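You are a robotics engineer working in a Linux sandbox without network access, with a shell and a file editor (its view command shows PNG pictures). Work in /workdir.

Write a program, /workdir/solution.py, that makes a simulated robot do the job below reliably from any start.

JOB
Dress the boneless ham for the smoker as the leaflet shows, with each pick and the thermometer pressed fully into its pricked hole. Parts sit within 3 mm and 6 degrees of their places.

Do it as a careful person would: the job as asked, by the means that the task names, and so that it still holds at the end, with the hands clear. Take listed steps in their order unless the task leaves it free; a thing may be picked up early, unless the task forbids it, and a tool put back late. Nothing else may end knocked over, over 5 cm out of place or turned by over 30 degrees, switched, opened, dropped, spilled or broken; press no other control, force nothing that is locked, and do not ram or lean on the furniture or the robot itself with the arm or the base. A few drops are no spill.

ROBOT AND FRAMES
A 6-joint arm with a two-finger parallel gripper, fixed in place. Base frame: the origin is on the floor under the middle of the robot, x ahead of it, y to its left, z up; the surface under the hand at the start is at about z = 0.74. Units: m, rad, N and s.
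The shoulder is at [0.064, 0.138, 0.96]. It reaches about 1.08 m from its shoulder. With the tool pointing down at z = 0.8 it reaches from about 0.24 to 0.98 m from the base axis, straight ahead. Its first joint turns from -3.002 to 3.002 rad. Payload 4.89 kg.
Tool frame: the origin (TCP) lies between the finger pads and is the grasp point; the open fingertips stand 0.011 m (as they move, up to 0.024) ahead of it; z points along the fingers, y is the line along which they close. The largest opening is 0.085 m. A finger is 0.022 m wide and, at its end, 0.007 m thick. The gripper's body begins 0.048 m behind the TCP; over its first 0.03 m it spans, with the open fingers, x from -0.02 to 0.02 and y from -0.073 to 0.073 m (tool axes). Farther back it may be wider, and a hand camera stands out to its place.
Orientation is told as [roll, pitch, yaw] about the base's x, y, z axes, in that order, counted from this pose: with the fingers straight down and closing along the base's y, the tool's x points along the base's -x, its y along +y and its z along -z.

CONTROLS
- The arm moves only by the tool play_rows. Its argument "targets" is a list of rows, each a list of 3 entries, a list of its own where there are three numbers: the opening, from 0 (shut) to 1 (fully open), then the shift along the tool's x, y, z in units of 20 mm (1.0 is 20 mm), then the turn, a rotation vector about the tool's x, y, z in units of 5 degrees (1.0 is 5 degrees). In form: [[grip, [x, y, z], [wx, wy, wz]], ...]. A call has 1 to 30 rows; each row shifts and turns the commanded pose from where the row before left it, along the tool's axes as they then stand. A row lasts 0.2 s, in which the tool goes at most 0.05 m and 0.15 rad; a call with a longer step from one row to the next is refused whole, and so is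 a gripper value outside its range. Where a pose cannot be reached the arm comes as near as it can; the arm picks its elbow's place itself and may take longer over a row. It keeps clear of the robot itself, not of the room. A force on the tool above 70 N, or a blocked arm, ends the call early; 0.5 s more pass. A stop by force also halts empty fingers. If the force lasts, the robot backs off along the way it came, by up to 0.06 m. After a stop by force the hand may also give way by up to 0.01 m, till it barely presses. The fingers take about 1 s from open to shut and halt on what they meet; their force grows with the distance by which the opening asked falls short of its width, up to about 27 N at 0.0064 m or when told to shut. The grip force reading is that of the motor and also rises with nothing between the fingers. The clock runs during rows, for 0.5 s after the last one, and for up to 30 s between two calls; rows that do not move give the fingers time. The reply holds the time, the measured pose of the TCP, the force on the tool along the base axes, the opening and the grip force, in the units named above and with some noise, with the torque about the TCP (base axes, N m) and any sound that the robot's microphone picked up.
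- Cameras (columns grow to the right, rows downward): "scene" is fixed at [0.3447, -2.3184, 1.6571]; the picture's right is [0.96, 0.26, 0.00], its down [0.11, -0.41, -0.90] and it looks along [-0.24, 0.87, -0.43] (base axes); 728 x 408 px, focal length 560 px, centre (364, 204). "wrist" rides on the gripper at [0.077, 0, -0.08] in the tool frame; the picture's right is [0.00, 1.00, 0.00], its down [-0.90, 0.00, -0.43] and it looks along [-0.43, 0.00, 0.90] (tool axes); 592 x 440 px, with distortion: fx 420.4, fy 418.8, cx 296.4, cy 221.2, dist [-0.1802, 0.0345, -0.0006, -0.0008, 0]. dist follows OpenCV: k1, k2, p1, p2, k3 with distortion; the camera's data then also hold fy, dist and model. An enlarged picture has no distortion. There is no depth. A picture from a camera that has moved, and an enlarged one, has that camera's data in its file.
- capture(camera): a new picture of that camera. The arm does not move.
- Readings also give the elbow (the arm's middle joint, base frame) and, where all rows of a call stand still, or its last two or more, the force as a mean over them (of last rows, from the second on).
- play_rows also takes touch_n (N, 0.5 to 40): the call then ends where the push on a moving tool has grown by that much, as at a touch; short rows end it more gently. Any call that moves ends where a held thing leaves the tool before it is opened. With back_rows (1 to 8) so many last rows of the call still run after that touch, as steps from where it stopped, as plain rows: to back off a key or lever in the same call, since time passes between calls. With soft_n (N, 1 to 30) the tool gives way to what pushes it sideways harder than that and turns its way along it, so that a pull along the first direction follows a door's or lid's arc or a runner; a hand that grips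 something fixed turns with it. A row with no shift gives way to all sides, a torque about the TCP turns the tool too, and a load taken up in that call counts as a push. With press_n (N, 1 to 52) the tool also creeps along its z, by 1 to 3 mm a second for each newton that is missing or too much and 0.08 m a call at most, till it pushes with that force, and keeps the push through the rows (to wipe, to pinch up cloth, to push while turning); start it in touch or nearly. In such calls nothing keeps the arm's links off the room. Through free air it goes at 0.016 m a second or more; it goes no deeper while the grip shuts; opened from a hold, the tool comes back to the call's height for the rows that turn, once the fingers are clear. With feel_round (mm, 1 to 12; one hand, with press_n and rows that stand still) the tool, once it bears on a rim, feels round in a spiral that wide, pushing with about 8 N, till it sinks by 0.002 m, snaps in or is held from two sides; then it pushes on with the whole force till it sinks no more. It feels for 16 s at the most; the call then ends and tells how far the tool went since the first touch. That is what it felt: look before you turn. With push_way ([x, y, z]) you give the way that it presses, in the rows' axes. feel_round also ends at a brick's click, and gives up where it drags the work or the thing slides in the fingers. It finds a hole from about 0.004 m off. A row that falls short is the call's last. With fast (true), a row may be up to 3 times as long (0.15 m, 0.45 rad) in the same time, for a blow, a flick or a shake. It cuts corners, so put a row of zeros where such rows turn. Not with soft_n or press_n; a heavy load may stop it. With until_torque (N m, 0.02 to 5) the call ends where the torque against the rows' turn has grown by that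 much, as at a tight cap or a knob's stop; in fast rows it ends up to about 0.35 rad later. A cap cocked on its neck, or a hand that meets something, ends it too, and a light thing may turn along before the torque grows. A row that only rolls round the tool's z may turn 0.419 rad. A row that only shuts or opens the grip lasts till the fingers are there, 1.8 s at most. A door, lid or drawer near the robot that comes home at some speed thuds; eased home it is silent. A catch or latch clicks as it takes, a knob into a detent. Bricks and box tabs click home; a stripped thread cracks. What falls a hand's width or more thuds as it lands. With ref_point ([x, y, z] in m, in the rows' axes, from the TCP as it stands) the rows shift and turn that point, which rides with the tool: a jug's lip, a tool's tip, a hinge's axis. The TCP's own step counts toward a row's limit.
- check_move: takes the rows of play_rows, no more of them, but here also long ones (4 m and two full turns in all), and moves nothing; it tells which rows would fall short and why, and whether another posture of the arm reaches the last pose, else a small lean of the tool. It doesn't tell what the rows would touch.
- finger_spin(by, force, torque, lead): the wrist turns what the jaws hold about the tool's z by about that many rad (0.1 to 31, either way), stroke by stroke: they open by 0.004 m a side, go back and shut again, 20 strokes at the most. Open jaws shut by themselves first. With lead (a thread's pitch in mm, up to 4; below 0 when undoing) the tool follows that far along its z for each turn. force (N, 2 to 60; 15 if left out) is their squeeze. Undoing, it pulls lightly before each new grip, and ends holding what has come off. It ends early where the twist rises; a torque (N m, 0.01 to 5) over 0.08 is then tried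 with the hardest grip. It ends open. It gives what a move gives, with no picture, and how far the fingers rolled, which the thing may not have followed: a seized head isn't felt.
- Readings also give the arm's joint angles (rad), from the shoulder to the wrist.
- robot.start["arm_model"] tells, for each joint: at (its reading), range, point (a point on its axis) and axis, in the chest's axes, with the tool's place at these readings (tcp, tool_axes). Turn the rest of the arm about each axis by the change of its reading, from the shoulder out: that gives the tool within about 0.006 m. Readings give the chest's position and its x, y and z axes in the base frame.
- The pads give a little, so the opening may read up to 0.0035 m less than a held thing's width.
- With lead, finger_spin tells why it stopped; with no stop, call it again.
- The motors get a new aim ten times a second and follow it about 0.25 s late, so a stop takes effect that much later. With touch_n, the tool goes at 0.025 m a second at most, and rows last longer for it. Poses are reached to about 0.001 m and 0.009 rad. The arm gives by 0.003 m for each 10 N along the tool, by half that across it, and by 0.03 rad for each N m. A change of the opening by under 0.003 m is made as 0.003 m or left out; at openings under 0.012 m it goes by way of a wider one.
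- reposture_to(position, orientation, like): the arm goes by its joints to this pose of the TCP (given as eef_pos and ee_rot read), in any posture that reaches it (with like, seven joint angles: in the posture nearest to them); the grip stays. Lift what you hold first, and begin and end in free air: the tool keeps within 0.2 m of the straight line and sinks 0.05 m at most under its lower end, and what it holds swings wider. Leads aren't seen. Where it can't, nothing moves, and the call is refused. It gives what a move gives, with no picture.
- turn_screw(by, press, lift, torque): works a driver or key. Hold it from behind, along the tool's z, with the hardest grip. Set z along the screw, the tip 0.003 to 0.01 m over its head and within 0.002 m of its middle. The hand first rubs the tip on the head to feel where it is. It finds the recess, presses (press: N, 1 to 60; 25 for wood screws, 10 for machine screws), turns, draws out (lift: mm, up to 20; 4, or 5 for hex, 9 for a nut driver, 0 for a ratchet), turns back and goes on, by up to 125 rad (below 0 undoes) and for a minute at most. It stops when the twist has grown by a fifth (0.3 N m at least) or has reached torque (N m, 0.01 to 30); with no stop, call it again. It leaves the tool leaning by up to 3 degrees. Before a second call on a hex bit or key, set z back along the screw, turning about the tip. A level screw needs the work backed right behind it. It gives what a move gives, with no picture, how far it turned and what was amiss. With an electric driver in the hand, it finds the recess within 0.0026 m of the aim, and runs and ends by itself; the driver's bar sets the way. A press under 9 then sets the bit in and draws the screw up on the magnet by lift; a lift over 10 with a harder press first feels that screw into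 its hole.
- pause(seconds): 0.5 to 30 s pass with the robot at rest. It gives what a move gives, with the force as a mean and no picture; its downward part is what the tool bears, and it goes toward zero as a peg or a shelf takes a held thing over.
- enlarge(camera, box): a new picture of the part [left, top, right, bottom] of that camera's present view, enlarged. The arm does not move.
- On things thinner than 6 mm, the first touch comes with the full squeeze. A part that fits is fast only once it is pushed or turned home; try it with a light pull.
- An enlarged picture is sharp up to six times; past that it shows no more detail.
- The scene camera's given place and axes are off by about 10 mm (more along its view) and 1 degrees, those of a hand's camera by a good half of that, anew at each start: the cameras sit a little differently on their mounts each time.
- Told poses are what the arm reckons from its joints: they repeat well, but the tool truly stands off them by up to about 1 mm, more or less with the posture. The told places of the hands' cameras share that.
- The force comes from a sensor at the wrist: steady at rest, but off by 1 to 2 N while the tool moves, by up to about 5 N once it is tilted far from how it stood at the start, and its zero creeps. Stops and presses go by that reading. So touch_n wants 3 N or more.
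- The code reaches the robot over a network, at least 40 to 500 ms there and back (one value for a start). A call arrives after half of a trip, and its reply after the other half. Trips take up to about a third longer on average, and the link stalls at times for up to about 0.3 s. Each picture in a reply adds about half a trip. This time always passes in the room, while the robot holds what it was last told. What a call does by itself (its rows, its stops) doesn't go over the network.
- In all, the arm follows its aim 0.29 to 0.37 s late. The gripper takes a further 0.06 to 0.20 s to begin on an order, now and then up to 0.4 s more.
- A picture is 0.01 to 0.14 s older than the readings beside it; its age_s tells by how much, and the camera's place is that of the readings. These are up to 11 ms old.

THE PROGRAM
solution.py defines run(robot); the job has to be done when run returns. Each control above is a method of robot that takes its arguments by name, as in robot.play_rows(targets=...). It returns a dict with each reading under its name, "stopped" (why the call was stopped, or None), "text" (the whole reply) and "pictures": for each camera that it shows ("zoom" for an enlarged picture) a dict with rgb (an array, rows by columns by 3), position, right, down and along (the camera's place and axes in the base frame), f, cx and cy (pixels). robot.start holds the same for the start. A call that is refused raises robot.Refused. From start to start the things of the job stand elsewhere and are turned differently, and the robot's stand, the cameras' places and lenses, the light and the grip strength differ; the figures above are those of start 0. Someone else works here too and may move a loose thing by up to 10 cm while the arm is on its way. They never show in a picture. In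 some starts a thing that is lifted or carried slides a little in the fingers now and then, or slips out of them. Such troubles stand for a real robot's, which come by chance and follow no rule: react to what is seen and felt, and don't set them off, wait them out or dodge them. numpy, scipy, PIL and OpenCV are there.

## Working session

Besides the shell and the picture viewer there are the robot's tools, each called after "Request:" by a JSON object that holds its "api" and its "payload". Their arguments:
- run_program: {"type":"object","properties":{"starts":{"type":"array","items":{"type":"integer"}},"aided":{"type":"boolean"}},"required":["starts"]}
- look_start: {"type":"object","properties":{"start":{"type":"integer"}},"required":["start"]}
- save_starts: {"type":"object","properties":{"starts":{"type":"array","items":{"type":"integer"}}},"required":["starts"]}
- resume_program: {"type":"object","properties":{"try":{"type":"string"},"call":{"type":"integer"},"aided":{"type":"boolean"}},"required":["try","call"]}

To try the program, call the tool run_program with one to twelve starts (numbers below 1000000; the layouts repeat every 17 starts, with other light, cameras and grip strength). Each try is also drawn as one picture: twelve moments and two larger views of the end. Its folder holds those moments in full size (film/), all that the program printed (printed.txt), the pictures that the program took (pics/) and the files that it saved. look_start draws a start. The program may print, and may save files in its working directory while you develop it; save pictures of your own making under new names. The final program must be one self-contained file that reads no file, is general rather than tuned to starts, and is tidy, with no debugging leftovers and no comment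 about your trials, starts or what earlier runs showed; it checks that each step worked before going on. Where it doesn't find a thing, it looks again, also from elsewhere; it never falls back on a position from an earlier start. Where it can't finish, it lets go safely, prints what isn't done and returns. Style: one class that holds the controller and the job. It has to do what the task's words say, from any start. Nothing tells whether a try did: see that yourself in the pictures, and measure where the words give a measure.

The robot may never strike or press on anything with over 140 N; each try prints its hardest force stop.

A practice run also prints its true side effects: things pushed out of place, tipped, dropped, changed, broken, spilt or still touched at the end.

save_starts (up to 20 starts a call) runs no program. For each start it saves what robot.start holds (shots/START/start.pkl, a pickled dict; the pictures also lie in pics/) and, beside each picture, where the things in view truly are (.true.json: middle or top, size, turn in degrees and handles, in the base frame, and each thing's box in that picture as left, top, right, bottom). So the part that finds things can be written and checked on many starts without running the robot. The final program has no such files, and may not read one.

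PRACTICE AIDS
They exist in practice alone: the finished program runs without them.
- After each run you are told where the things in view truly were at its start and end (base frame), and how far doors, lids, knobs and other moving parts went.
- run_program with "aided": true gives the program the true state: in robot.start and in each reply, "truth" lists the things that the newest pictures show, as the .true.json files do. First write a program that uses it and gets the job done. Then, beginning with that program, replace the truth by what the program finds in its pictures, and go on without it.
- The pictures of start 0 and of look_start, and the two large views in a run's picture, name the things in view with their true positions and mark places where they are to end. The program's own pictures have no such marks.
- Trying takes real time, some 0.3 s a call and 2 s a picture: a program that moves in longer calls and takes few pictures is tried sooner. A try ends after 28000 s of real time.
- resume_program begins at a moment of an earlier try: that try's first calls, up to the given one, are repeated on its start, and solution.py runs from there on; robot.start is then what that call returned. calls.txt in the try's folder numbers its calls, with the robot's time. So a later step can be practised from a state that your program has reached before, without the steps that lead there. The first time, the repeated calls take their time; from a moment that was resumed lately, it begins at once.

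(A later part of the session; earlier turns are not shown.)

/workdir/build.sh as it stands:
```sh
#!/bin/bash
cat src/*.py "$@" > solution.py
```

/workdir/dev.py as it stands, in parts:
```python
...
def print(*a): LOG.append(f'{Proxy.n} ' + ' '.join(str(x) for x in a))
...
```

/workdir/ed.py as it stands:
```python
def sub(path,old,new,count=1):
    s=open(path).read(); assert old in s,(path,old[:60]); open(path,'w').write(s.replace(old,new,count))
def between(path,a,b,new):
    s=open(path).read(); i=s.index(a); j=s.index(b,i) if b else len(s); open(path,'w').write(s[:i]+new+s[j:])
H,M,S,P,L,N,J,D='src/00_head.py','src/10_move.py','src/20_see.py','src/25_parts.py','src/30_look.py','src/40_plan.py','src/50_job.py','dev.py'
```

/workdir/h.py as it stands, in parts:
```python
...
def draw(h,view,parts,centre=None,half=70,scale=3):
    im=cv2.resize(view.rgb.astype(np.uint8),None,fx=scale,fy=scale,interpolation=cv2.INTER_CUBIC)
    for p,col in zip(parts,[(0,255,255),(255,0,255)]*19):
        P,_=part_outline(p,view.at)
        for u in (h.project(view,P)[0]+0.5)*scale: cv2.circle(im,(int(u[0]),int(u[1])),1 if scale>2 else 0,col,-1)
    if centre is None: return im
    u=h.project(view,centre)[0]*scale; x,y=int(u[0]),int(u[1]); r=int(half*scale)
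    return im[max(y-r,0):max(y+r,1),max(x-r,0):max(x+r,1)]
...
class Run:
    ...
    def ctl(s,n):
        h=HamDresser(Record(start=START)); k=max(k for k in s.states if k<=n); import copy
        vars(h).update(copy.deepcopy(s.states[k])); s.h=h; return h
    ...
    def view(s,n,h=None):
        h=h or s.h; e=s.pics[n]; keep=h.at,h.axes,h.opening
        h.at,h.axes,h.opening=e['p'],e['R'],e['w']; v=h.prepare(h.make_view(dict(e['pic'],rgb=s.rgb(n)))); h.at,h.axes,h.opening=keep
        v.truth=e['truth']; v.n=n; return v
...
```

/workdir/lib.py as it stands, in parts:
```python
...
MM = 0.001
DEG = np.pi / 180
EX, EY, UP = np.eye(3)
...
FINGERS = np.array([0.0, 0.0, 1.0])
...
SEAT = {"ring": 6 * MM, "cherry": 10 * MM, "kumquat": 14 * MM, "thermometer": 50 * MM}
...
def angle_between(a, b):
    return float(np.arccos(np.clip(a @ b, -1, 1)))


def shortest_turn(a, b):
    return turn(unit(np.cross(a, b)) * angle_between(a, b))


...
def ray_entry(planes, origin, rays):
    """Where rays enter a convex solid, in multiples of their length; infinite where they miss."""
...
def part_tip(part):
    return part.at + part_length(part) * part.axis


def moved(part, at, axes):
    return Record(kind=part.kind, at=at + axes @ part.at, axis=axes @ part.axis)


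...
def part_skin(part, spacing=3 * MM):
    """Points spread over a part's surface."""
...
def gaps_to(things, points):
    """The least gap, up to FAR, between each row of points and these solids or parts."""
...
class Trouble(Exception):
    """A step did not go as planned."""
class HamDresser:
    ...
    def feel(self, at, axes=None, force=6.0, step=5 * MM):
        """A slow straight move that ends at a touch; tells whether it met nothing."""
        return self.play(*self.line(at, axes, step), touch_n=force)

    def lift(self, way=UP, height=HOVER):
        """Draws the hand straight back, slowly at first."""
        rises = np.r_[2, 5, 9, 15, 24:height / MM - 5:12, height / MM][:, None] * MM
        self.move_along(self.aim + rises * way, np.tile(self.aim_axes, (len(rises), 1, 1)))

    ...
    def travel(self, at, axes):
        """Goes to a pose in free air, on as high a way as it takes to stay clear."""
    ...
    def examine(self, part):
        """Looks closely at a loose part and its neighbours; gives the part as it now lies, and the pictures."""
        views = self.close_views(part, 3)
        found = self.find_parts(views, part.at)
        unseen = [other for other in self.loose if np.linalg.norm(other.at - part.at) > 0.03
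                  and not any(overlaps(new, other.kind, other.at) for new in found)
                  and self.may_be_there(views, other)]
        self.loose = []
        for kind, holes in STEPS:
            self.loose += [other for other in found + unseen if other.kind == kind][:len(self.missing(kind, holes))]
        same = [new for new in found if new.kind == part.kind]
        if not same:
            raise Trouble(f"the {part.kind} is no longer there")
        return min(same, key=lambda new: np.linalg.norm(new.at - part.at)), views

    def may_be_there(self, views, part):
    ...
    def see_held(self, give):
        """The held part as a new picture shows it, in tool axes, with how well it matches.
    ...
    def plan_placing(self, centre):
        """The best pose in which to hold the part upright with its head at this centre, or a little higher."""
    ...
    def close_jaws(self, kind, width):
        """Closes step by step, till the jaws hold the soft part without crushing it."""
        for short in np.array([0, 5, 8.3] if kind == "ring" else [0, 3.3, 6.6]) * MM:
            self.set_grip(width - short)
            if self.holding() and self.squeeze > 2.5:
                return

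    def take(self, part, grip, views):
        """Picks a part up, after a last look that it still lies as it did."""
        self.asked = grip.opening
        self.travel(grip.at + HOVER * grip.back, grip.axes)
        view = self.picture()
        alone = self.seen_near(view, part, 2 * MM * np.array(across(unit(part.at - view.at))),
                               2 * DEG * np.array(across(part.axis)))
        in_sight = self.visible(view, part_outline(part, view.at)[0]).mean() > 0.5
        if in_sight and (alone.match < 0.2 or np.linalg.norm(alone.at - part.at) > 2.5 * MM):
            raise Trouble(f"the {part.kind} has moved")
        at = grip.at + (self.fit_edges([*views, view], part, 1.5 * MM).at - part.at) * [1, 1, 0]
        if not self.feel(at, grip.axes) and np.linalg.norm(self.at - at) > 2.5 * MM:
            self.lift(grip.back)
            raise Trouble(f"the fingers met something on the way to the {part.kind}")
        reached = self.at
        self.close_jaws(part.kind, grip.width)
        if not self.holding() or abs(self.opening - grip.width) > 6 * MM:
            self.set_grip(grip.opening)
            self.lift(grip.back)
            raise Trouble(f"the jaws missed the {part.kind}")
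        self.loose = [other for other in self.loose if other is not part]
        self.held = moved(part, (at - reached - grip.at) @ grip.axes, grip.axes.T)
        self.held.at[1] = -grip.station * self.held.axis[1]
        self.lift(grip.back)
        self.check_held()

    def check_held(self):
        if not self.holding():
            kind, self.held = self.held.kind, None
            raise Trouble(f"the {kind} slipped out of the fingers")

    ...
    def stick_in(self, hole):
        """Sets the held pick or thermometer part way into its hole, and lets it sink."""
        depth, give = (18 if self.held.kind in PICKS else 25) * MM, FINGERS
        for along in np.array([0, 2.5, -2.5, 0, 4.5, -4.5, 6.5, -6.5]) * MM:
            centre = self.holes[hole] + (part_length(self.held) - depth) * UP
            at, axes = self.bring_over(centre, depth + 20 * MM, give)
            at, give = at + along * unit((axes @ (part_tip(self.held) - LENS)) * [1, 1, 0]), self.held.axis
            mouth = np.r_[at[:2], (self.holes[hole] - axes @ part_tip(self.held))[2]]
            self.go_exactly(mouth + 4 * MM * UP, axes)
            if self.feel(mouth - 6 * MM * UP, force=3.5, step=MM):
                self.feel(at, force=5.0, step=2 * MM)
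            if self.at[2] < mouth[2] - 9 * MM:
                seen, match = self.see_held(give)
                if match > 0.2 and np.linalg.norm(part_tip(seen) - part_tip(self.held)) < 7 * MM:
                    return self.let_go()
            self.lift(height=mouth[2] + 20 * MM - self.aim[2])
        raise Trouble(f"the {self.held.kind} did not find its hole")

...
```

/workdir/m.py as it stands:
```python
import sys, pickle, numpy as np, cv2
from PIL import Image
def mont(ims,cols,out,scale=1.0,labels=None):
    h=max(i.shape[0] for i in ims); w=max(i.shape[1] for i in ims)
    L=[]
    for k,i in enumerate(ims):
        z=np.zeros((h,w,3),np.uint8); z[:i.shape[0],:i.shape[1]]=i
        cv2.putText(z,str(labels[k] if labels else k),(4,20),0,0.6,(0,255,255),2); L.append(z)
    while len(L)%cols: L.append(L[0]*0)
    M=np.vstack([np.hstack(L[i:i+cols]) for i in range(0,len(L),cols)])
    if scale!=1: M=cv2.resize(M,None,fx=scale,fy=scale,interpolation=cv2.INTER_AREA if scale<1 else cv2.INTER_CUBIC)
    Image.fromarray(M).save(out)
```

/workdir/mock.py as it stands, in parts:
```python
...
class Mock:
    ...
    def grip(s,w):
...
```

```bash
cd /workdir && cat src/25_parts.py
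```

```text
    # ---------------------------------------------------------------- finding the parts

    def patch_score(self, views, kind, centres):
        """How much the pictures show the colour of a part's head round each centre, and not beyond."""
        inner, outer, hole = {"ring": (25, 45, 4), "cherry": (7.5, 16, None), "kumquat": (7, 19, None),
                              "thermometer": (4, 30, None)}[kind]
        angle = np.linspace(0, 2 * np.pi, 12, endpoint=False)[:, None]
        total, weight = np.zeros(len(centres)), np.zeros(len(centres))
        for view in views:
            one, two = (EX, EY) if hole else across(unit(centres.mean(0) - view.at))
            circle = (np.cos(angle) * one + np.sin(angle) * two) * MM
            shown = self.visible(view, centres[:, None] + inner * circle + 4 * MM * UP)
            inside = self.sample(view, view.maps[kind], centres[:, None] + inner * circle)
            beyond = self.sample(view, view.maps[kind], centres[:, None] + outer * circle).mean(1)
            if hole:
                beyond = beyond + 0.5 * self.sample(view, view.maps[kind], centres[:, None] + hole * circle).mean(1)
            total += (inside * shown).sum(1) / 12 - 0.7 * beyond * shown.mean(1)
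            weight += shown.mean(1)
        return total / (weight + 0.35)

    def all_holes(self):
        return np.vstack([self.holes, self.placed(self.board, RACK_HOLES)])

    def hole_under(self, part):
        """The number of the hole that a pick or the thermometer stands in, if it does."""
        apart = np.linalg.norm((self.all_holes() - part.at)[:, :2], axis=1)
        return int(apart.argmin()) if apart.min() < 6 * MM and part.axis[2] < -0.9 else None

    def on_work_top(self, points, margin=0.0):
        x, y, _ = ((points - self.on_board(0, 0)) @ turn(UP * self.board[2])).T
        return (np.abs(x) < 0.7 - margin) & (y > margin - 0.265) & (y < 0.3 - margin)

    def unlikeliness(self, kind, centres):
        """Zero for heads that rest on something or stand over a hole, one where none can be."""
        least, usual = {"ring": (2, 9), "thermometer": (5, 23)}.get(kind, (7, 12))
        gap = np.min([gap_to(solid.planes, centres) for solid in self.solids.values()]
                     + [part_gap(part, centres) + 3 * MM for part in self.home.values()], 0) / MM
        floating = np.clip((gap - usual) * 0.015, 0, 0.4)
        if kind != "ring":
            floating *= np.linalg.norm(centres[:, None, :2] - self.all_holes()[:, :2], axis=-1).min(1) > 7 * MM
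        return np.where(self.on_work_top(centres) & (gap > least) & (gap < usual + 60), floating, 1.0)

    def unexplained(self, view, kind, known):
        """The colour map for a kind, without the leaflet's drawings and the known parts of a like colour."""
        image = view.maps[kind] * view.off_leaflet
        for part in known:
            if part.kind == kind or (part.kind, kind) == ("ring", "kumquat"):
                outline = cv2.convexHull(self.project(view, part_skin(part, 8 * MM))[0].astype(np.int32))
                covered = cv2.fillConvexPoly(np.zeros_like(image), outline, 1 if part.kind == kind else 0.45)
                image = np.maximum(image - cv2.dilate(covered, np.ones((5, 5))), 0)
        return image

    def find_heads(self, views, kind, known, within):
        """Likely centres of rings, fruit or dials with their scores, best first."""
        size = {"ring": 35, "thermometer": 8}.get(kind, 10) * MM
        heights = self.table + np.arange(4, 200, 2) * MM

        def score(centres):
            return self.patch_score(views, kind, centres) - self.unlikeliness(kind, centres)

        seeds = [(part.at, score(part.at[None])[0]) for part in self.loose if part.kind == kind and within(part.at)]
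        for view in views:
            radius = size * view.focal[0] / (view.at[2] - self.table)
            blobs = cv2.GaussianBlur(self.unexplained(view, kind, known), (0, 0),
                                     radius * (0.75 if kind == "ring" else 0.5))
            blobs += np.linspace(0, 1e-3, blobs.size, dtype=np.float32).reshape(blobs.shape)
            peaks = np.argwhere((blobs == cv2.dilate(blobs, np.ones((int(radius) | 1,) * 2))) & (blobs > 0.2))
            peaks = peaks[np.argsort(-blobs[tuple(peaks.T)])[:14]]
            for ray in self.rays(view, peaks[:, ::-1]) if len(peaks) else []:
                centres = view.at + ray * ((heights - view.at[2]) / min(ray[2], -0.05))[:, None]
                centres = centres[(self.unlikeliness(kind, centres) < 1) & within(centres)]
                if len(centres):
                    scores = score(centres)
                    seeds.append((centres[scores.argmax()], scores.max()))
        found = [climb(score, at, [size / 4] * 3, self.rng, 100, 4) for at, _ in spaced(seeds, 0.15, 0.7 * size)[:12]]
        return spaced(found, 0.3, (0.9 if kind == "ring" else 1.6) * size)

    def ring_score(self, views, centres, axes):
        """How well rings at these poses lie within the yellow of the pictures."""
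        angle = np.linspace(0, 2 * np.pi, 16, endpoint=False)[:, None, None]
        first = unit(np.cross(axes, across(axes[0])[0]))
        circle = np.cos(angle) * first + np.sin(angle) * np.cross(axes, first)
        points = centres + np.concatenate([radius * circle + along * axes for radius, along in
                                           MM * np.array([(33.5, -5), (33.5, 4), (16, -5), (16, 4), (25, 0)])])
        total, weight = np.zeros(len(centres)), np.zeros(len(centres))
        for view in views:
            shown = self.visible(view, points)
            total += (shown * self.sample(view, view.maps["ring"], points)).mean(0)
            weight += shown.mean(0)
        return total / (weight + 0.05)

    def shaft_score(self, views, kind, centres, axes):
        """How well stripes in the pictures fit the knob and stick, or the dial, stem and probe."""
        stations = [(along, radius) for form, low, high, radius, _ in SHAPES[kind] if form != "ball"
                    for along in np.arange(low + 3 * MM, high - 3 * MM, 4 * MM)]
        *_, length, radius, _ = SHAPES[kind][-1]
        stations = np.array(stations + [(length + 0.5 * MM, radius), (length + 3 * MM, radius)])
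        spine = centres[:, None] + stations[:, :1] * axes[:, None]
        total, weight = np.zeros(spine.shape[:2]), np.zeros(spine.shape[:2])
        for view in views:
            side = unit(np.cross(axes, centres - view.at))[:, None]
            shown = self.visible(view, spine)
            one, two = (self.sample(view, view.stripes, spine + way * side * stations[:, 1:] * 0.4)
                        - self.sample(view, view.stripes, spine + way * side * (stations[:, 1:] + 2.5 * MM))
                        for way in (1, -1))
            stripe = np.minimum(one, two) + 0.25 * (one + two)
            total += shown * np.clip(stripe.max(-1) + 0.5 * stripe[..., 0], -0.5, 1)
            weight += shown
        stripes = total / (weight + 0.5)
        return (stripes[:, :-2].sum(1) - np.maximum(stripes[:, -2:], 0).sum(1)) / (len(stations) - 2)

    def unrest(self, kind, centres, axes):
        """Zero for picks or thermometers that lie on two supports; it grows as they float or sink in."""
        gaps = []
        for form, low, high, radius, _ in SHAPES[kind]:
            whole = form == "ball" or radius > 20 * MM
            along = np.zeros(1) if whole else np.linspace(low + 2 * MM, high - MM, 5)
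            spine = centres[:, None] + along[:, None] * axes[:, None]
            gaps.append(gaps_to(self.obstacles(loose=False), spine) - radius)
        first, second, _ = np.sort(gaps, 0)
        return np.clip((np.maximum(-first, second) / MM - 3) * 0.04, 0, 0.6)

    def edge_scorer(self, views, part, freedom):
        """A function that tells how well the part's outline follows edges after small moves.

        Each row of the freedom is a shift and a turn; a move says how much of each is taken.
        """
        outlines = []
        for view in views:
            points, normals = part_outline(part, view.at)
            shown = self.visible(view, points)
            points, normals = points[shown], normals[shown]
            motions = freedom[:, None, :3] + np.cross(freedom[:, None, 3:], points - part.at)
            pixels = self.project(view, points)[0]
            rates = (self.project(view, points + 0.01 * motions)[0] - pixels) / 0.01
            x, y = unit(self.project(view, points + MM * normals)[0] - pixels).T
            outlines.append([a.astype(np.float32) for a in (pixels.ravel(), rates.reshape(len(freedom), -1),
                                                            np.c_[x * x - y * y, 2 * x * y].ravel())])
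        count = sum(len(pixels) for pixels, _, _ in outlines) / 2 + 30

        def score(moves, sharp=1):
            total = np.zeros(len(moves))
            for view, (pixels, rates, facing) in zip(views, outlines):
                if len(pixels):
                    spots = (pixels + moves.astype(np.float32) @ rates).reshape(len(moves), -1, 2)
                    total += cv2.remap(view.grain[sharp], spots, None, cv2.INTER_LINEAR).reshape(len(moves), -1) @ facing
            return total / count

        return score

    def search_edges(self, views, guess, freedom):
        """The pose within this freedom of a guess in which the part's outline follows edges best."""
        def shifted(part, move):
            step = move @ freedom
            return Record(kind=part.kind, at=part.at + step[:3], axis=turn(step[3:]) @ part.axis)

        score, ones = self.edge_scorer(views, guess, freedom), np.ones(len(freedom))
        moves = self.rng.standard_normal((6000, len(ones))) * np.linspace(0, 1.5, 6000)[:, None] ** 0.5
        for spread in (0.35, 0.25, 0.15):
            best = moves[np.argsort(-score(moves, 0))[:100]]
            moves = np.vstack([best, np.repeat(best, 20, 0) + spread * self.rng.standard_normal((2000, len(ones)))])
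        scores = score(moves, 0)
        top = np.argsort(-scores)[:200]
        found = []
        for move, _ in spaced(zip(moves[top], scores[top]), -1, 0.5)[:3]:
            part = shifted(guess, move)
            move, match = climb(self.edge_scorer(views, part, freedom), 0 * ones, 0.15 * ones, self.rng, 300, 5)
            found.append(shifted(part, move))
            found[-1].match = match
        return max(found, key=lambda part: part.match)

    def refit(self, views, guess, shift, lean):
        """The part where the pictures show it, within about this shift and lean of a guess."""
        freedom = np.zeros((5, 6))
        freedom[:3, :3], freedom[3:, 3:] = shift * np.eye(3), lean * np.array(across(guess.axis))
        found = self.search_edges(views, guess, freedom)
        part = self.fit_edges(views, found, 1.2 * MM, 2 * MM)
        part.match = found.match
        return part

    def find_edges(self, view, part, span):
        """Points on a part's outline with their normals, and how far off and how clear the edge is at each."""
        points, normals = part_outline(part, view.at)
        shown = self.visible(view, points + span * normals) & self.visible(view, points - span * normals)
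        points, normals = points[shown], normals[shown]
        pixel = self.project(view, part.at)[1] / view.focal[0]
        width = max(span, 2 * pixel)
        offsets = np.arange(-int(width / pixel * 2) - 1, int(width / pixel * 2) + 2) * pixel / 2
        colours = self.sample(view, view.edges, points[:, None] + offsets[:, None] * normals[:, None])
        slope = (np.linalg.norm(colours[:, 2:] - colours[:, :-2], axis=-1)
                 / (colours[..., 0].mean(1, keepdims=True) + 25))
        peak = (slope[:, 1:-1] >= slope[:, :-2]) & (slope[:, 1:-1] >= slope[:, 2:])
        best = (peak * np.sqrt(slope[:, 1:-1]) * np.exp(-0.7 * (offsets[2:-2] / width) ** 2)).argmax(1)
        before, top, after = (slope[np.arange(len(best)), best + k] for k in range(3))
        fraction = np.clip((after - before) / (4 * top - 2 * after - 2 * before + 1e-9), -1, 1)
        return (points, normals, offsets[best + 2] + fraction * pixel / 2,
                np.clip(top / 0.06 - 0.3, 0, 1) * peak.any(1), np.full(len(points), pixel + 0.2 * MM))

    def fit_edges(self, views, guess, reach=3 * MM, slack=10 * MM, firm=None, jaws=None):
        """The part moved onto its edges in the pictures, with the share of them that fits as its quality.

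        It is held firm along one direction if that is given, and may be squashed along the line of the jaws.
        """
        part = Record(kind=guess.kind, at=guess.at, axis=guess.axis, quality=0.0)
        prior = np.diag(np.array([slack] * 3 + [slack / 0.04] * 2 + [0.1]) ** -2.0)
        if firm is not None:
            prior[:3, :3] += np.outer(firm, firm) / (0.1 * MM) ** 2
        for span in np.r_[reach, reach, reach * 0.6, reach * 0.6, [1.0 * MM] * 3]:
            found = [self.find_edges(view, part, span) for view in views]
            if sum(len(edges[0]) for edges in found) < 20:
                return part
            points, normals, misses, weights, noise = (np.concatenate(x) for x in zip(*found))
            first, second = across(part.axis)
            lever = np.cross(points - part.at, normals)
            squash = 0 * misses if jaws is None else ((points - part.at) @ jaws) * (normals @ jaws)
            rows, misses = np.c_[normals, lever @ first, lever @ second, squash] / noise[:, None], misses / noise
            back = np.cross(part.axis, guess.axis)
            pull = prior @ np.r_[guess.at - part.at, back @ first, back @ second, 0]
            step = np.zeros(6)
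            for scale in span / MM * np.array([1.2, 0.7, 0.5]):
                trust = weights / (1 + ((misses - rows @ step) / scale) ** 2) ** 2
                step = np.linalg.solve(rows.T * trust @ rows + prior, rows.T * trust @ misses + pull)
            part.at, part.axis = part.at + step[:3], turn(step[3] * first + step[4] * second) @ part.axis
        part.quality = float(np.mean(weights * (np.abs(misses - rows @ step) < 0.8)))
        return part

    def pose_guesses(self, views, kind, centre):
        """Rough poses of the part whose head is near this centre."""
        if kind == "ring":
            poses = [climb(lambda x: self.ring_score(views, x[:, :3], unit(np.c_[x[:, 3:], -np.ones(len(x))])),
                           [*centre, 0, 0], [4 * MM] * 3 + [lean] * 2, self.rng, 200)[0] for lean in (0.1, 0.6)]
            return [(centre, -UP)] + [(x[:3], unit(np.r_[x[3:], -1])) for x in poses]

        def score(x):
            axes = heading(x[:, 3], x[:, 4])
            return self.shaft_score(views, kind, x[:, :3], axes) - self.unrest(kind, x[:, :3], axes)

        slack, tries, count, rounds = (5 * MM, 4, 300, 6) if kind == "thermometer" else (MM, 2, 150, 3)
        yaw, dip, back = box_corners([np.arange(0, 360, 3) * DEG, np.arange(-33, 40, 6) * DEG,
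                                      (0, 0.015, 0.03) if kind == "thermometer" else (0,)]).T
        poses = np.c_[centre - back[:, None] * heading(yaw, dip), yaw, dip]
        scores = score(poses)
        guesses = []
        for _ in range(tries):
            best = scores.argmax()
            x, _ = climb(score, poses[best], [slack] * 3 + [4 * DEG, 5 * DEG], self.rng, count, rounds)
            guesses.append((x[:3] if kind == "thermometer" else centre, heading(*x[3:])))
            scores[(np.cos(yaw - yaw[best]) > 0.94) & (back == back[best])] = -1
        for hole in self.all_holes():
            if np.linalg.norm((centre - hole)[:2]) < 6 * MM + 2 * slack and centre[2] > hole[2]:
                guesses.append((np.r_[hole[:2], centre[2]], -UP))
        return guesses

    def fit_part(self, views, kind, centre):
        """The best fitting pose of the part whose head is near this centre."""
        round_about = centre + 8 * MM * UP + box_corners([(-0.02, 0, 0.02), (-0.02, 0, 0.02), (0,)])
        views = sorted((view for view in views if self.visible(view, round_about).any()),
                       key=lambda view: np.linalg.norm(view.at - centre))[:5]
        known = [part for part in self.loose if part.kind == kind and overlaps(part, kind, centre)]
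        guesses = [Record(kind=kind, at=at, axis=axis) for at, axis in self.pose_guesses(views, kind, centre)]
        shift, lean = {"ring": (2, 4), "thermometer": (5, 4)}.get(kind, (1.5, 4))
        fits = [self.refit(views, guess, shift * MM, lean * DEG) for guess in guesses + known]
        for part in fits:
            pose = part.at[None], part.axis[None]
            if kind == "ring":
                bonus = self.ring_score(views, *pose)[0] - 0.5
            elif self.hole_under(part) is not None:
                bonus = 0.2
            else:
                bonus = 0.5 * self.shaft_score(views, kind, *pose)[0] - self.unrest(kind, *pose)[0]
            part.merit = 2 * part.match + bonus
        return max(fits, key=lambda part: part.merit)

    def find_parts(self, views, middle=None):
        """The parts that these pictures show, near this middle or anywhere, and that are not yet home."""
        def within(centres):
            return middle is None or np.linalg.norm(centres - middle, axis=-1) < 0.14

        parts = []
        for kind, holes in STEPS:
            wanted, known, fits, found = len(self.missing(kind, holes)), [*self.home.values(), *parts], [], []
            heads = self.find_heads(views, kind, known, within) if wanted else []
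            for at, score in heads:
                sure = [part for part in found if part.merit > 1.6]
                if len(sure) < wanted and not any(overlaps(other, kind, at) for other in known + sure):
                    fits.append(self.fit_part(views, kind, at))
                    fits[-1].merit += 0.5 * score
                    found = []
                    for part in sorted(fits, key=lambda fit: -fit.merit):
                        if part.merit > 1.05 and not any(overlaps(other, kind, part.at) for other in known + found):
                            found.append(part)
            parts += found[:wanted]
        return parts
```

```bash
cd /workdir && export OMP_NUM_THREADS=1; python - <<'E'
from ed import *
sub(J,'''        for short in np.array([0, 5, 8.3] if kind == "ring" else [0, 3.3, 6.6]) * MM:''','''        for short in np.array([0.7, 3.8, 6.9] if kind == "ring" else [0, 3.3, 6.6]) * MM:''')
sub(J,'''abs(self.opening - grip.width) > 6 * MM:''','''self.opening > grip.width + 6 * MM:''')
sub(L,'''        return min(same, key=lambda new: np.linalg.norm(new.at - part.at)), views
''','''        return self.rested(min(same, key=lambda new: np.linalg.norm(new.at - part.at))), views

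    def rested(self, part):
        """A nearly level ring that seems sunk into its support is taken to lie flat on it."""
        solids = list(self.solids.values())
        if part.kind == "ring" and abs(part.axis[2]) > 0.975 and gaps_to(solids, part_skin(part)[None])[0] < -1.5 * MM:
            above = part.at + 15 * MM * UP
            drop = min(ray_entry(solid.planes, above, -UP[None])[0] for solid in solids)
            if drop < 24 * MM:
                part.at, part.axis = above + (SEAT["ring"] - drop) * UP, -UP
        return part
''')
E
for s in 3 7; do echo == $s; grep -A70 "advance thermo" runs/018_start$s/log.txt | grep -v "survey" | cut -c1-170 | grep -v "^--" | head -48; done; for s in 0 2 5 8 9 10 13 16; do grep -B7 "is dressed" runs/018_start$s/log.txt | grep "press\|feel\|snap" | cut -c1-90 | tr '\n' '|'; echo; done
```

```text
== 3
438 == advance thermometer [0] t=1042
444 examine thermometer m0.49 M1.82 err [-0.4  0.6  1. ] dtilt 1 tilt 78 moved [-2.4 -0.6  1.3]
444 sweep thermometer [-32.8   8.8   0. ] 0
447   feel 5.0 True [ 0.  -1.3  0.1] F [-0.5  0.4 -0.4]
448   feel 6.0 True [ 0.1 -0.9  0.7] F [ 0.8 -0.5  2. ]
449   feel 6.0 True [-0.6 -1.1  0.3] F [-0.3  0.2  1.3]
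450 == advance thermometer [0] t=1089
456 examine thermometer m0.51 M1.80 err [0.  0.4 0.9] dtilt 1 tilt 78 moved [ 9.6 -1.7 -0.3]
456 take thermometer cost 3.6 D w 42 open 56 lean 27 ay -0.00 tilt 56 
459   feel 6.0 True [-0.3 -0.3 -0.3] F [-2.5 -2.7 -0.1]
461   grips  42.0>42.0:0.0 38.7>42.0:18.5
462   last look 0.50 held w 42.0 asked 38.7 f 18.2
464 measure m 0.57 lean 28 dat [-0.   0.4 -0.4] dtip [ 0.5  2.3 -0.6] err [-0.3 -0.8  0.6] dtilt 0 tilt 1
466   feel 3.5 True [ 0.1 -0.4  0.6] F [0.3 0.5 0. ]
467   feel 5.0 True [ 0.2 -0.8  0.8] F [0.2 0.2 0.9]
468 measure m 0.50 lean 28 dat [-0.  0.  0.] dtip [ 1.1  0.1 -0.6] err [ 0.3 -0.8  0.7] dtilt 1 tilt 0
471 released m0.48 off [-1.2  0.1 23.4] letgo [ 0.2 -0.8 25.8] err [-1.5  0.1 -1.5] dtilt 1 tilt 0
471 press proud 23.4
475   !! heard: snap
476   feel 17.0 True [ 0.2  1.  13.3] F [-2.7 -0.9 28.3]
477 Trying again: the thermometer did not go home.
495 == advance thermometer [0] t=1180
501 examine thermometer m0.56 M1.76 err [-1.2 -0.  -1. ] dtilt 1 tilt 0 moved [ 2.8 -0.8  4.7]
501 press proud -1.1
505   feel 17.0 False [ 0.1  0.  13.3] F [-0.2  0.   0.9]
506   feel 27.0 True [ 0.2  0.2 13.2] F [-2.2 -1.8 26.3]
507 Trying again: the thermometer did not go home.
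525 == advance thermometer [0] t=1242
531 examine thermometer m0.51 M1.66 err [-0.2  0.  -0.8] dtilt 1 tilt 0 moved [ 0.5 -0.5 -0.4]
531 press proud -0.9
535   feel 17.0 False [ 0.4 -0.1 13.5] F [-0.8  0.2  0.4]
536   feel 27.0 False [ 0.6  0.  13.4] F [-1.7 -1.5 25.1]
541 inspect 13 -> 13 r0.54[-0.  -0.3  0.1] r0.57[ 0.1 -0.3 -0.1] r0.64[ 0.3  0.2 -0. ] r0.64[-0.  -0.2 -0.3] c0.59[ 0.2  0.5 -1. ] c0.56[-0.1  0.2 -0.5] c0.66[-0.4  0.2 -
541 The ham is dressed.
543 end t=1286 real 2107 cpu 220
== 7
469 == advance thermometer [0] t=1157
475 examine thermometer m0.51 M1.80 err [-0.8  1.2  1.1] dtilt 1 tilt 86 moved [ 0.1  0.9 -0.3]
475 take thermometer cost 1.1 D w 42 open 56 lean 37 ay 0.00 tilt 50 
478   feel 6.0 True [ 0.5 -0.7  0.6] F [-0.9  2.2 -0.6]
480   grips  42.0>42.0:0.1 38.7>41.2:17.6
481   last look 0.46 held w 41.2 asked 38.7 f 18.1
483 measure m 0.43 lean 37 dat [ 0.   0.2 -0.1] dtip [ 0.   0.3 -0.1] err [-1.4  0.6  1. ] dtilt -1 tilt 1
485   feel 3.5 True [ 0.9 -0.8  0. ] F [ 0.7 -1.7 -3.4]
486   feel 5.0 True [ 0.6 -0.5  0.9] F [ 1.3 -2.8 -2.5]
487 measure m 0.40 lean 35 dat [ 0.4 -0.1  0.6] dtip [-1.1  0.4  1.7] err [ 0.9 -0.1 -0.2] dtilt 1 tilt 0
490 released m0.47 off [ 0.7 -0.8 25. ] letgo [ 0.6 -0.5 26. ] err [ 0.2  0.1 -0.7] dtilt 1 tilt 0
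490 press proud 25.0
494   !! heard: snap
495   feel 17.0 True [ 0.1  1.4 13.2] F [-2.2 -0.1 26.4]
496 Trying again: the thermometer did not go home.
514 == advance thermometer [0] t=1261
520 examine thermometer m0.51 M1.65 err [-1.   0.4 -0.7] dtilt 1 tilt 0 moved [ 0.4 -0.4 -1. ]
520 press proud -1.0
524   feel 17.0 False [ 0.9 -0.3 13.7] F [ 0.2  0.7 -0.1]
525   feel 27.0 False [ 0.5 -0.8 13.6] F [-0.5  0.3  2.3]
530 inspect 13 -> 13 r0.54[ 0.6 -0.  -0.4] r0.56[0.5 0.3 0.4] r0.59[ 0.6  0.2 -0. ] r0.59[ 0.7  0.3 -0.2] c0.58[ 0.3  0.4 -0.9] c0.56[ 0.2  0.4 -0.3] c0.63[ 0.  -0.1  0.5
530 The ham is dressed.
532 end t=1311 real 2098 cpu 177
478   feel 5.0 True [0.8 0.3 0.7] F [-0.8  1.6  2. ]|482 press proud 24.2|486   !! heard: snap|486   feel 17.0 False [-0.8  0.  14. ] F [-0.8  1.2  1.8]|
439   feel 5.0 True [ 0.3 -0.7 -0.2] F [1.5 1.4 1.1]|443 press proud 22.9|447   !! heard: snap|447   feel 17.0 False [ 0.4  0.2 13.4] F [0.  0.3 1.7]|
464   feel 5.0 True [-0.4  0.4  0.2] F [0.1 2.6 2. ]|468 press proud 23.5|472   !! heard: snap|472   feel 17.0 False [ 0.8 -0.1 13.6] F [0.9 1.1 1.7]|
497   feel 5.0 False [0.1 0.3 3.5] F [ 0.8 -0.2 -3.6]|501 press proud 26.7|505   !! heard: snap|506   feel 17.0 False [ 0.6  1.1 13.2] F [ 0.4 -0.2  2. ]|
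459   feel 5.0 True [0.2 0.6 0.5] F [ 1.7 -1.4  3.3]|463 press proud 23.9|467   !! heard: snap|467   feel 17.0 False [ 0.3  0.6 14. ] F [ 1.8 -0.9  1.4]|
503   feel 5.0 False [0.5 0.4 3.4] F [ 2.1 -0.1 -3.6]|507 press proud 26.8|511   !! heard: snap|512   feel 17.0 False [ 0.6 -0.1 13.8] F [-1.4 -2.1 24.8]|
433   feel 5.0 False [-0.2  1.2  2.9] F [-1.  -0.9 -2.2]|437 press proud 27.4|441   !! heard: snap|442   feel 17.0 False [ 0.3  1.1 13.5] F [-1.5  0.5  3.2]|
387   feel 5.0 True [-0.1 -0.1  0.3] F [-0.6  2.6 -0.6]|391 press proud 23.4|395   !! heard: snap|395   feel 17.0 False [ 0.9  0.3 13.4] F [0.7 1.9 1. ]|
```

```bash
cd /workdir && export OMP_NUM_THREADS=1; python - <<'E'
from ed import *
between(J,'''        snaps = self.snaps
''','''        self.loose.pop()''','''        snaps = self.snaps
        for force in (17.0, 27.0):
            self.feel(top - 14 * MM * UP, force=force, step=max(1.2 * MM, (proud + 18 * MM) / 28))
            short = self.at[2] - top[2]
            if self.snaps > snaps or short < -2.5 * MM:
                break
        self.lift(height=proud + 40 * MM)
        if abs(short) > 2.5 * MM:
            raise Trouble(f"the {part.kind} did not go home")
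''')
E
cat > t29.py <<'E'
import glob,re,sys,numpy as np,collections
rows=[]
for d in sorted(glob.glob(f'runs/{sys.argv[1]}_start*')):
    prev='';kind=''
    for l in open(d+'/log.txt'):
        w=l.split()
        if len(w)<3: continue
        if w[1]=='take': kind=w[2]
        if w[1]=='measure' and 'dtilt' in l:
            ctx='in' if 'feel 5.0' in prev else 'air'
            rows.append((kind,ctx,float(w[3]),float(l.split('dtilt')[1].split()[0]),d.split('start')[1],w[0],int(w[5]),float(w[-1])))
        prev=l
for k in ('cherry','kumquat','thermometer'):
    for c in ('air','in'):
        r=[x for x in rows if x[:2]==(k,c)]; e=np.abs([x[3] for x in r])
        print(k,c,len(r),'>=3:',(e>=3).sum(),'>=5',(e>=5).sum(),'median m',np.median([x[2] for x in r]))
        print('   ',' '.join(f'{x[4]}:{x[5]}(m{x[2]},d{x[3]:.0f},t{x[7]:.0f})' for x in r if abs(x[3])>=5))
E
python t29.py 018
```

```text
cherry air 104 >=3: 7 >=5 0 median m 0.4
    
cherry in 56 >=3: 35 >=5 32 median m 0.32
    0:133(m0.31,d11,t1) 0:140(m0.33,d9,t3) 0:152(m0.33,d7,t1) 0:229(m0.28,d6,t0) 10:194(m0.32,d6,t1) 10:242(m0.31,d6,t0) 10:302(m0.32,d13,t0) 10:309(m0.34,d5,t4) 13:158(m0.3,d6,t2) 13:249(m0.35,d7,t0) 16:230(m0.29,d7,t1) 2:131(m0.32,d11,t1) 2:138(m0.32,d10,t1) 2:181(m0.27,d6,t1) 2:213(m0.29,d5,t1) 2:261(m0.25,d8,t2) 3:212(m0.35,d7,t0) 3:256(m0.36,d5,t2) 3:289(m0.34,d5,t1) 5:154(m0.32,d7,t0) 5:184(m0.31,d7,t0) 5:229(m0.31,d6,t0) 6:274(m0.32,d9,t0) 6:281(m0.33,d10,t3) 7:164(m0.32,d10,t2) 7:171(m0.34,d6,t3) 7:234(m0.34,d5,t1) 8:163(m0.32,d5,t0) 8:194(m0.31,d7,t1) 8:269(m0.33,d10,t0) 8:281(m0.31,d8,t2) 8:298(m0.26,d-6,t7)
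kumquat air 78 >=3: 2 >=5 0 median m 0.45
    
kumquat in 40 >=3: 7 >=5 0 median m 0.375
    
thermometer air 16 >=3: 4 >=5 4 median m 0.45
    5:434(m0.11,d-40,t43) 5:436(m0.11,d-43,t43) 5:438(m0.09,d-36,t43) 5:440(m0.1,d-36,t43)
thermometer in 10 >=3: 0 >=5 0 median m 0.405
    
```

```bash
cd /workdir && export OMP_NUM_THREADS=1; grep -n "def visible" -A22 src/20_see.py; grep -n "def prepare" -A40 src/20_see.py; cat > t30.py <<'E'
from h import *
ims=[]
for s,n in [(0,133),(10,302),(2,131),(8,269),(8,298),(3,212)]:
    R=Run(f'018_start{s}'); h=R.ctl(n-1); v=R.view(n)
    h.picture=lambda v=v: v
    seen,m=h.see_held(FINGERS)
    a,b=moved(h.held,v.tool_at,v.tool_axes),moved(seen,v.tool_at,v.tool_axes)
    ims.append(draw(h,v,[a,b],a.at+0.012*a.axis,half=95,scale=2.2))
mont(ims,3,'tmp/p.png',1)
E
python t30.py
```

```text
57:    def visible(self, view, points):
58-        """Which points are in the picture and hidden by neither the hand nor the fixed things."""
59-        pixels, depth = self.project(view, points)
60-        return depth < self.pick_up_pixels(view.depth, pixels) + 4 * MM
61-
62-    def find_wood(self, views):
63-        """Takes the tint of the board, against which all colours are judged."""
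64-        spots = self.placed(self.board, box_corners([np.r_[-0.37:-0.15:0.01, 0.29:0.37:0.01], np.r_[-0.14:0.14:0.01], (0.012,)]))
65-        colours = np.vstack([self.sample(view, view.rgb, spots) for view in views])
66-        logs = np.log(colours[colours[:, 0] > 0.7 * np.median(colours[colours[:, 0] > 0, 0])] + 5)
67-        self.wood = np.median(logs[:, 1:] - logs[:, :1], 0)
68-
69-    def prepare(self, view):
70-        """Adds the expected depth and the colour maps, taken against the colour of the wood."""
71-        rows, columns = view.rgb.shape[:2]
72-        grid = np.stack(np.meshgrid(np.arange(columns // 3) * 3 + 1, np.arange(rows // 3) * 3 + 1), -1)
73-        rays = self.rays(view, grid).astype(np.float32)
74-        local, eye = rays @ view.tool_axes.astype(np.float32), (view.at - view.tool_at) @ view.tool_axes
75-        hand = np.min([ray_entry(p, eye, local) for p in self.hand_model(view.opening).planes[:9]], 0)
76-        hits = np.array([ray_entry(solid.planes, view.at, rays) for solid in self.solids.values()])
77-
78-        def spread(values, reach):
79-            small = cv2.erode(values.reshape(grid.shape[:2]).astype(np.float32), np.ones((reach, reach)))
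69:    def prepare(self, view):
70-        """Adds the expected depth and the colour maps, taken against the colour of the wood."""
71-        rows, columns = view.rgb.shape[:2]
72-        grid = np.stack(np.meshgrid(np.arange(columns // 3) * 3 + 1, np.arange(rows // 3) * 3 + 1), -1)
73-        rays = self.rays(view, grid).astype(np.float32)
74-        local, eye = rays @ view.tool_axes.astype(np.float32), (view.at - view.tool_at) @ view.tool_axes
75-        hand = np.min([ray_entry(p, eye, local) for p in self.hand_model(view.opening).planes[:9]], 0)
76-        hits = np.array([ray_entry(solid.planes, view.at, rays) for solid in self.solids.values()])
77-
78-        def spread(values, reach):
79-            small = cv2.erode(values.reshape(grid.shape[:2]).astype(np.float32), np.ones((reach, reach)))
80-            return cv2.resize(small, (columns, rows), interpolation=cv2.INTER_NEAREST)
81-
82-        view.depth = np.minimum(spread(np.minimum(hits.min(0), 3), 1), spread(np.minimum(hand, 3), 3))
83-        view.clear = spread(np.isinf(hand), 7)
84-        behind = np.array(list(self.solids))[hits.argmin(0)]
85-        view.off_leaflet = spread(behind != "leaflet", 5)
86-        smooth = cv2.GaussianBlur(view.rgb, (0, 0), 0.8)
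87-        logs = np.log(smooth + 5)
88-        tint = logs[..., 1:] - logs[..., :1]
89-        green, blue = np.moveaxis(tint - self.wood, -1, 0)
90-        lit = np.clip(smooth[..., 0] / 40 - 0.2, 0, 1) * view.clear
91-        yellow = ramp(np.maximum(2 * green, 3 * green) - blue, 0.15, 0.35) * ramp(green, -0.6, -0.45) * lit
92-        view.stripes = np.dstack([green / 0.22, logs[..., 1] / 0.6, blue / 0.6])
93-        view.maps = {"ring": yellow, "kumquat": yellow * (1 - 0.6 * ramp(green, 0.03, 0.11)),
94-                     "cherry": ramp(green, -0.55, -0.95) * lit,
95-                     "thermometer": ramp(blue, 0.15, 0.55) * ramp(green, -0.02, 0.08) * lit}
96-        share = np.exp(self.wood).astype(np.float32)
97-        view.edges = np.dstack([smooth.mean(2), 3.5 * (smooth[..., 1] - share[0] * smooth[..., 0]),
98-                                1.5 * (smooth[..., 2] - share[1] * smooth[..., 0])])
99-        dx, dy = (cv2.Sobel(view.edges, cv2.CV_32F, k, 1 - k) / 8 for k in (1, 0))
100-        xx, yy, xy = (dx * dx).sum(2), (dy * dy).sum(2), (dx * dy).sum(2)
101-        slope = np.sqrt(xx + yy) + 1e-3
102-        grain = np.dstack([xx - yy, 2 * xy]) / (slope * (slope + 0.08 * (view.edges[..., 0] + 25)))[..., None]
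103-        view.grain = [cv2.GaussianBlur(grain, (0, 0), 2.2), grain]
104-        return view
105-
106-    # ---------------------------------------------------------------- finding the fixed things
107-
108-    def find_marks(self, view):
109-        """Pixels of dark holes with a white rim."""
```

View /workdir/tmp/p.png

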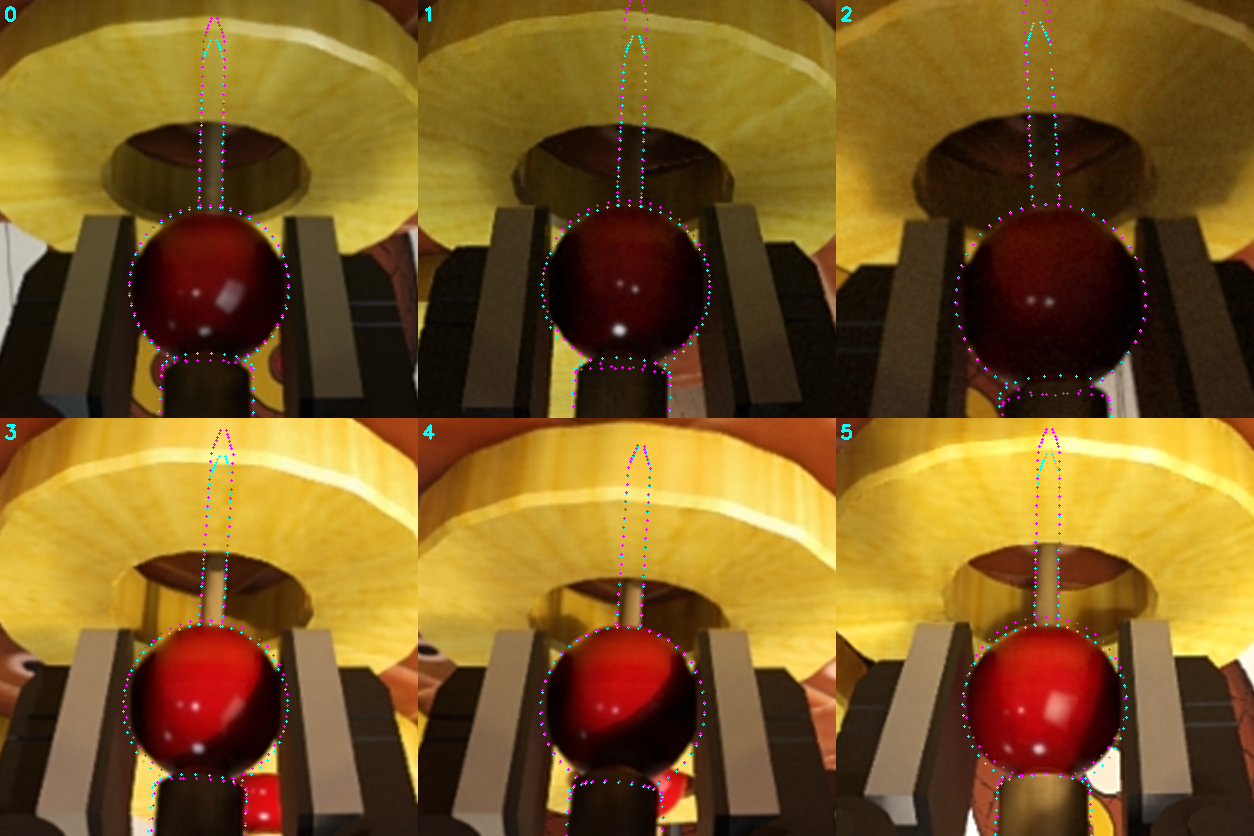

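```bash
cd /workdir && export OMP_NUM_THREADS=1; python - <<'E'
from ed import *
sub(J,'''                if match > 0.2 and np.linalg.norm(part_tip(seen) - part_tip(self.held)) < 7 * MM:
''','''                slid, swung = np.linalg.norm(seen.at - self.held.at), angle_between(seen.axis, self.held.axis)
                if match > 0.2 and slid < 5 * MM and swung < 18 * DEG:
''')
E
awk '$1>=250 && $1<=282' runs/018_start0/log.txt | cut -c1-150; echo; awk '$1>=420 && $1<=445' runs/018_start5/log.txt | cut -c1-150; echo;  awk '$1>=395 && $1<=410' runs/018_start9/log.txt | cut -c1-150; grep -h "found\|examine thermo" runs/018_start9/log.txt | cut -c1-200; awk '$1>=64 && $1<=76' runs/018_start13/log.txt | cut -c1-150
```

```text
250   last look 0.49 held w 69.1 asked 67.7 f 3.4
250 lay down
252   feel 4.0 True [0.1 0.1 0.3] F [-0.6 -0.1  0.9]
254 == advance cherry [4] t=670
260 examine cherry m0.52 M1.71 err [-0.1 -0.1  0.4] dtilt 1 tilt 101 moved [ 0.8 -0.5 -1.7]
260 take cherry cost 1.4 P w 22 open 36 lean 102 ay 0.00 tilt 0 
264   feel 6.0 True [ 0.8  0.6 -1. ] F [-0.3  0.4  1.1]
266   grips  22.0>22.0:0.4 18.7>21.2:5.7
267   last look 0.52 held w 21.2 asked 18.7 f 5.7
267 pivot
272 measure m 0.38 lean 23 dat [-0.  -0.   0.1] dtip [-5.2  2.4  2.6] err [-0.4 -0.5 -0.2] dtilt 1 tilt 7
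274 measure m 0.36 lean 17 dat [-0.  -0.3 -0.2] dtip [-4.  -0.   1.3] err [0.2 0.1 0. ] dtilt 4 tilt 1
276 measure m 0.35 lean 23 dat [-0.   0.3  0.2] dtip [ 3.9  0.1 -1.2] err [-0.2 -0.7  0.5] dtilt -1 tilt 6
278 measure m 0.36 lean 18 dat [-0.  -0.3 -0.2] dtip [-3.6 -0.1  1.1] err [ 0.2 -0.2 -0.3] dtilt 4 tilt 1
278 Trying again: the cherry can't be made out in the hand.
280 lay down
282   feel 4.0 True [ 0.2 -0.1  0.7] F [ 0.5 -0.8  1.4]

425 examine thermometer m0.48 M1.30 err [ 0.2 -0.6  0.2] dtilt 1 tilt 86 moved [-0.2 -0.2 -1. ]
425 take thermometer cost 4.4 D w 42 open 56 lean 47 ay -0.00 tilt 42 
429   feel 6.0 True [-0.7 -0.   0.2] F [1.  2.2 1.4]
431   grips  42.0>42.4:0.0 38.7>41.6:15.0
432   last look 0.45 held w 41.2 asked 38.7 f 16.8
434 measure m 0.11 lean 44 dat [0.  1.5 2.3] dtip [-3.3  4.6  5.6] err [-14.5  24.2 -11.8] dtilt -40 tilt 43
436 measure m 0.11 lean 46 dat [-0.   2.2  9. ] dtip [-0.1  2.4  9. ] err [-13.5  21.3 -16.4] dtilt -43 tilt 43
438 measure m 0.09 lean 53 dat [-0.   1.2 12.4] dtip [7.5 1.8 3.5] err [-15.2  22.8 -18.7] dtilt -36 tilt 43
440 measure m 0.10 lean 51 dat [-0.  -3.5 11.3] dtip [5.1 4.3 5. ] err [-15.6  21.7 -17.8] dtilt -36 tilt 43
440 Trying again: the thermometer can't be made out in the hand.
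442 lay down
445   feel 4.0 True [-0.4  0.6  0.5] F [ 0.9 -0.7 -1.7]

396   !! heard: snap
396   feel 17.0 False [-0.1 -0.1 14. ] F [ 1.8 -0.4  1. ]
401 inspect 12 -> 12 r0.61[ 0.3  0.1 -0.2] r0.61[ 0.4 -0.1 -0.5] r0.67[ 0.4 -0.1 -0.4] r0.65[ 0.3  0.1 -0.3] c0.58[ 0.2  0.3 -0.7] c0.58[ 0.2  0.1 -1.
401 == advance thermometer [0] t=983
407 Trying again: the thermometer is no longer there.
28 found ['ri2.4', 'ri2.2', 'ri2.2', 'ri2.1', 'ch2.1', 'ch2.0', 'ch2.0', 'ch1.9', 'ku1.9', 'ku1.9', 'ku1.8', 'ku1.6', 'th1.9'] table 739.9
432 examine thermometer m0.52 M1.87 err [-0.8  0.   0.9] dtilt 1 tilt 78 moved [-0.3  0.1  0.8]
448 examine thermometer m0.48 M1.68 err [-0.5 -0.7  0.4] dtilt 1 tilt 78 moved [ 3.8  3.5 -0.3]
66 released m0.58 off [-0.2 -0.1  0. ] letgo [0.4 0.2 0.3] err [-1.5  0.2  0.8] dtilt 1 tilt 0
66 == advance ring [3, 4] t=143
72 examine ring m0.59 M2.11 err [-1.5  0.4  0.8] dtilt -1 tilt 19 moved [ 0.  -0.1 -0.3]
72 take ring cost 0.5 D w 70 open 84 lean 16 ay -0.00 tilt 9 
74 Trying again: the ring has moved.
```

```bash
cd /workdir && export OMP_NUM_THREADS=1; python - <<'E'
from ed import *
between(J,'''        for _ in range(4):
            at, axes = self.plan_placing(centre)''','''                axes = shortest_turn(axes @ self.held.axis''','''        for attempt in range(4):
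            at, axes = self.plan_placing(centre)
            self.travel(at + (height + 10 * MM * attempt) * UP, axes)
            self.check_held()
            seen, match = self.see_held(give)
            if match < 0.22:
                continue
            head = at + axes @ self.held.at
            change, self.held = np.linalg.norm(part_tip(seen) - part_tip(self.held)), seen
            if change < (3 + 0.6 * attempt) * MM:
''')
E
(time python mock.py 6 > tmp/m6.txt 2>&1 &  python mock.py 14 > tmp/m14.txt 2>&1; wait) 2>&1 | grep real; tail -4 tmp/m6.txt tmp/m14.txt 2>/dev/null || (tail -n 4 tmp/m6.txt; tail -n 4 tmp/m14.txt)
```

```text
real	3m49.924s
6
  409 The ham is dressed.
  411 end t=924 real 175 cpu 227
14
  379 The ham is dressed.
  381 end t=846 real 143 cpu 199
```

```bash
cd /workdir && ./build.sh dev.py && cp solution.py tmp/sol021.py && rm -rf tmp/src021 && cp -r src tmp/src021
```

```text
(no output)
```

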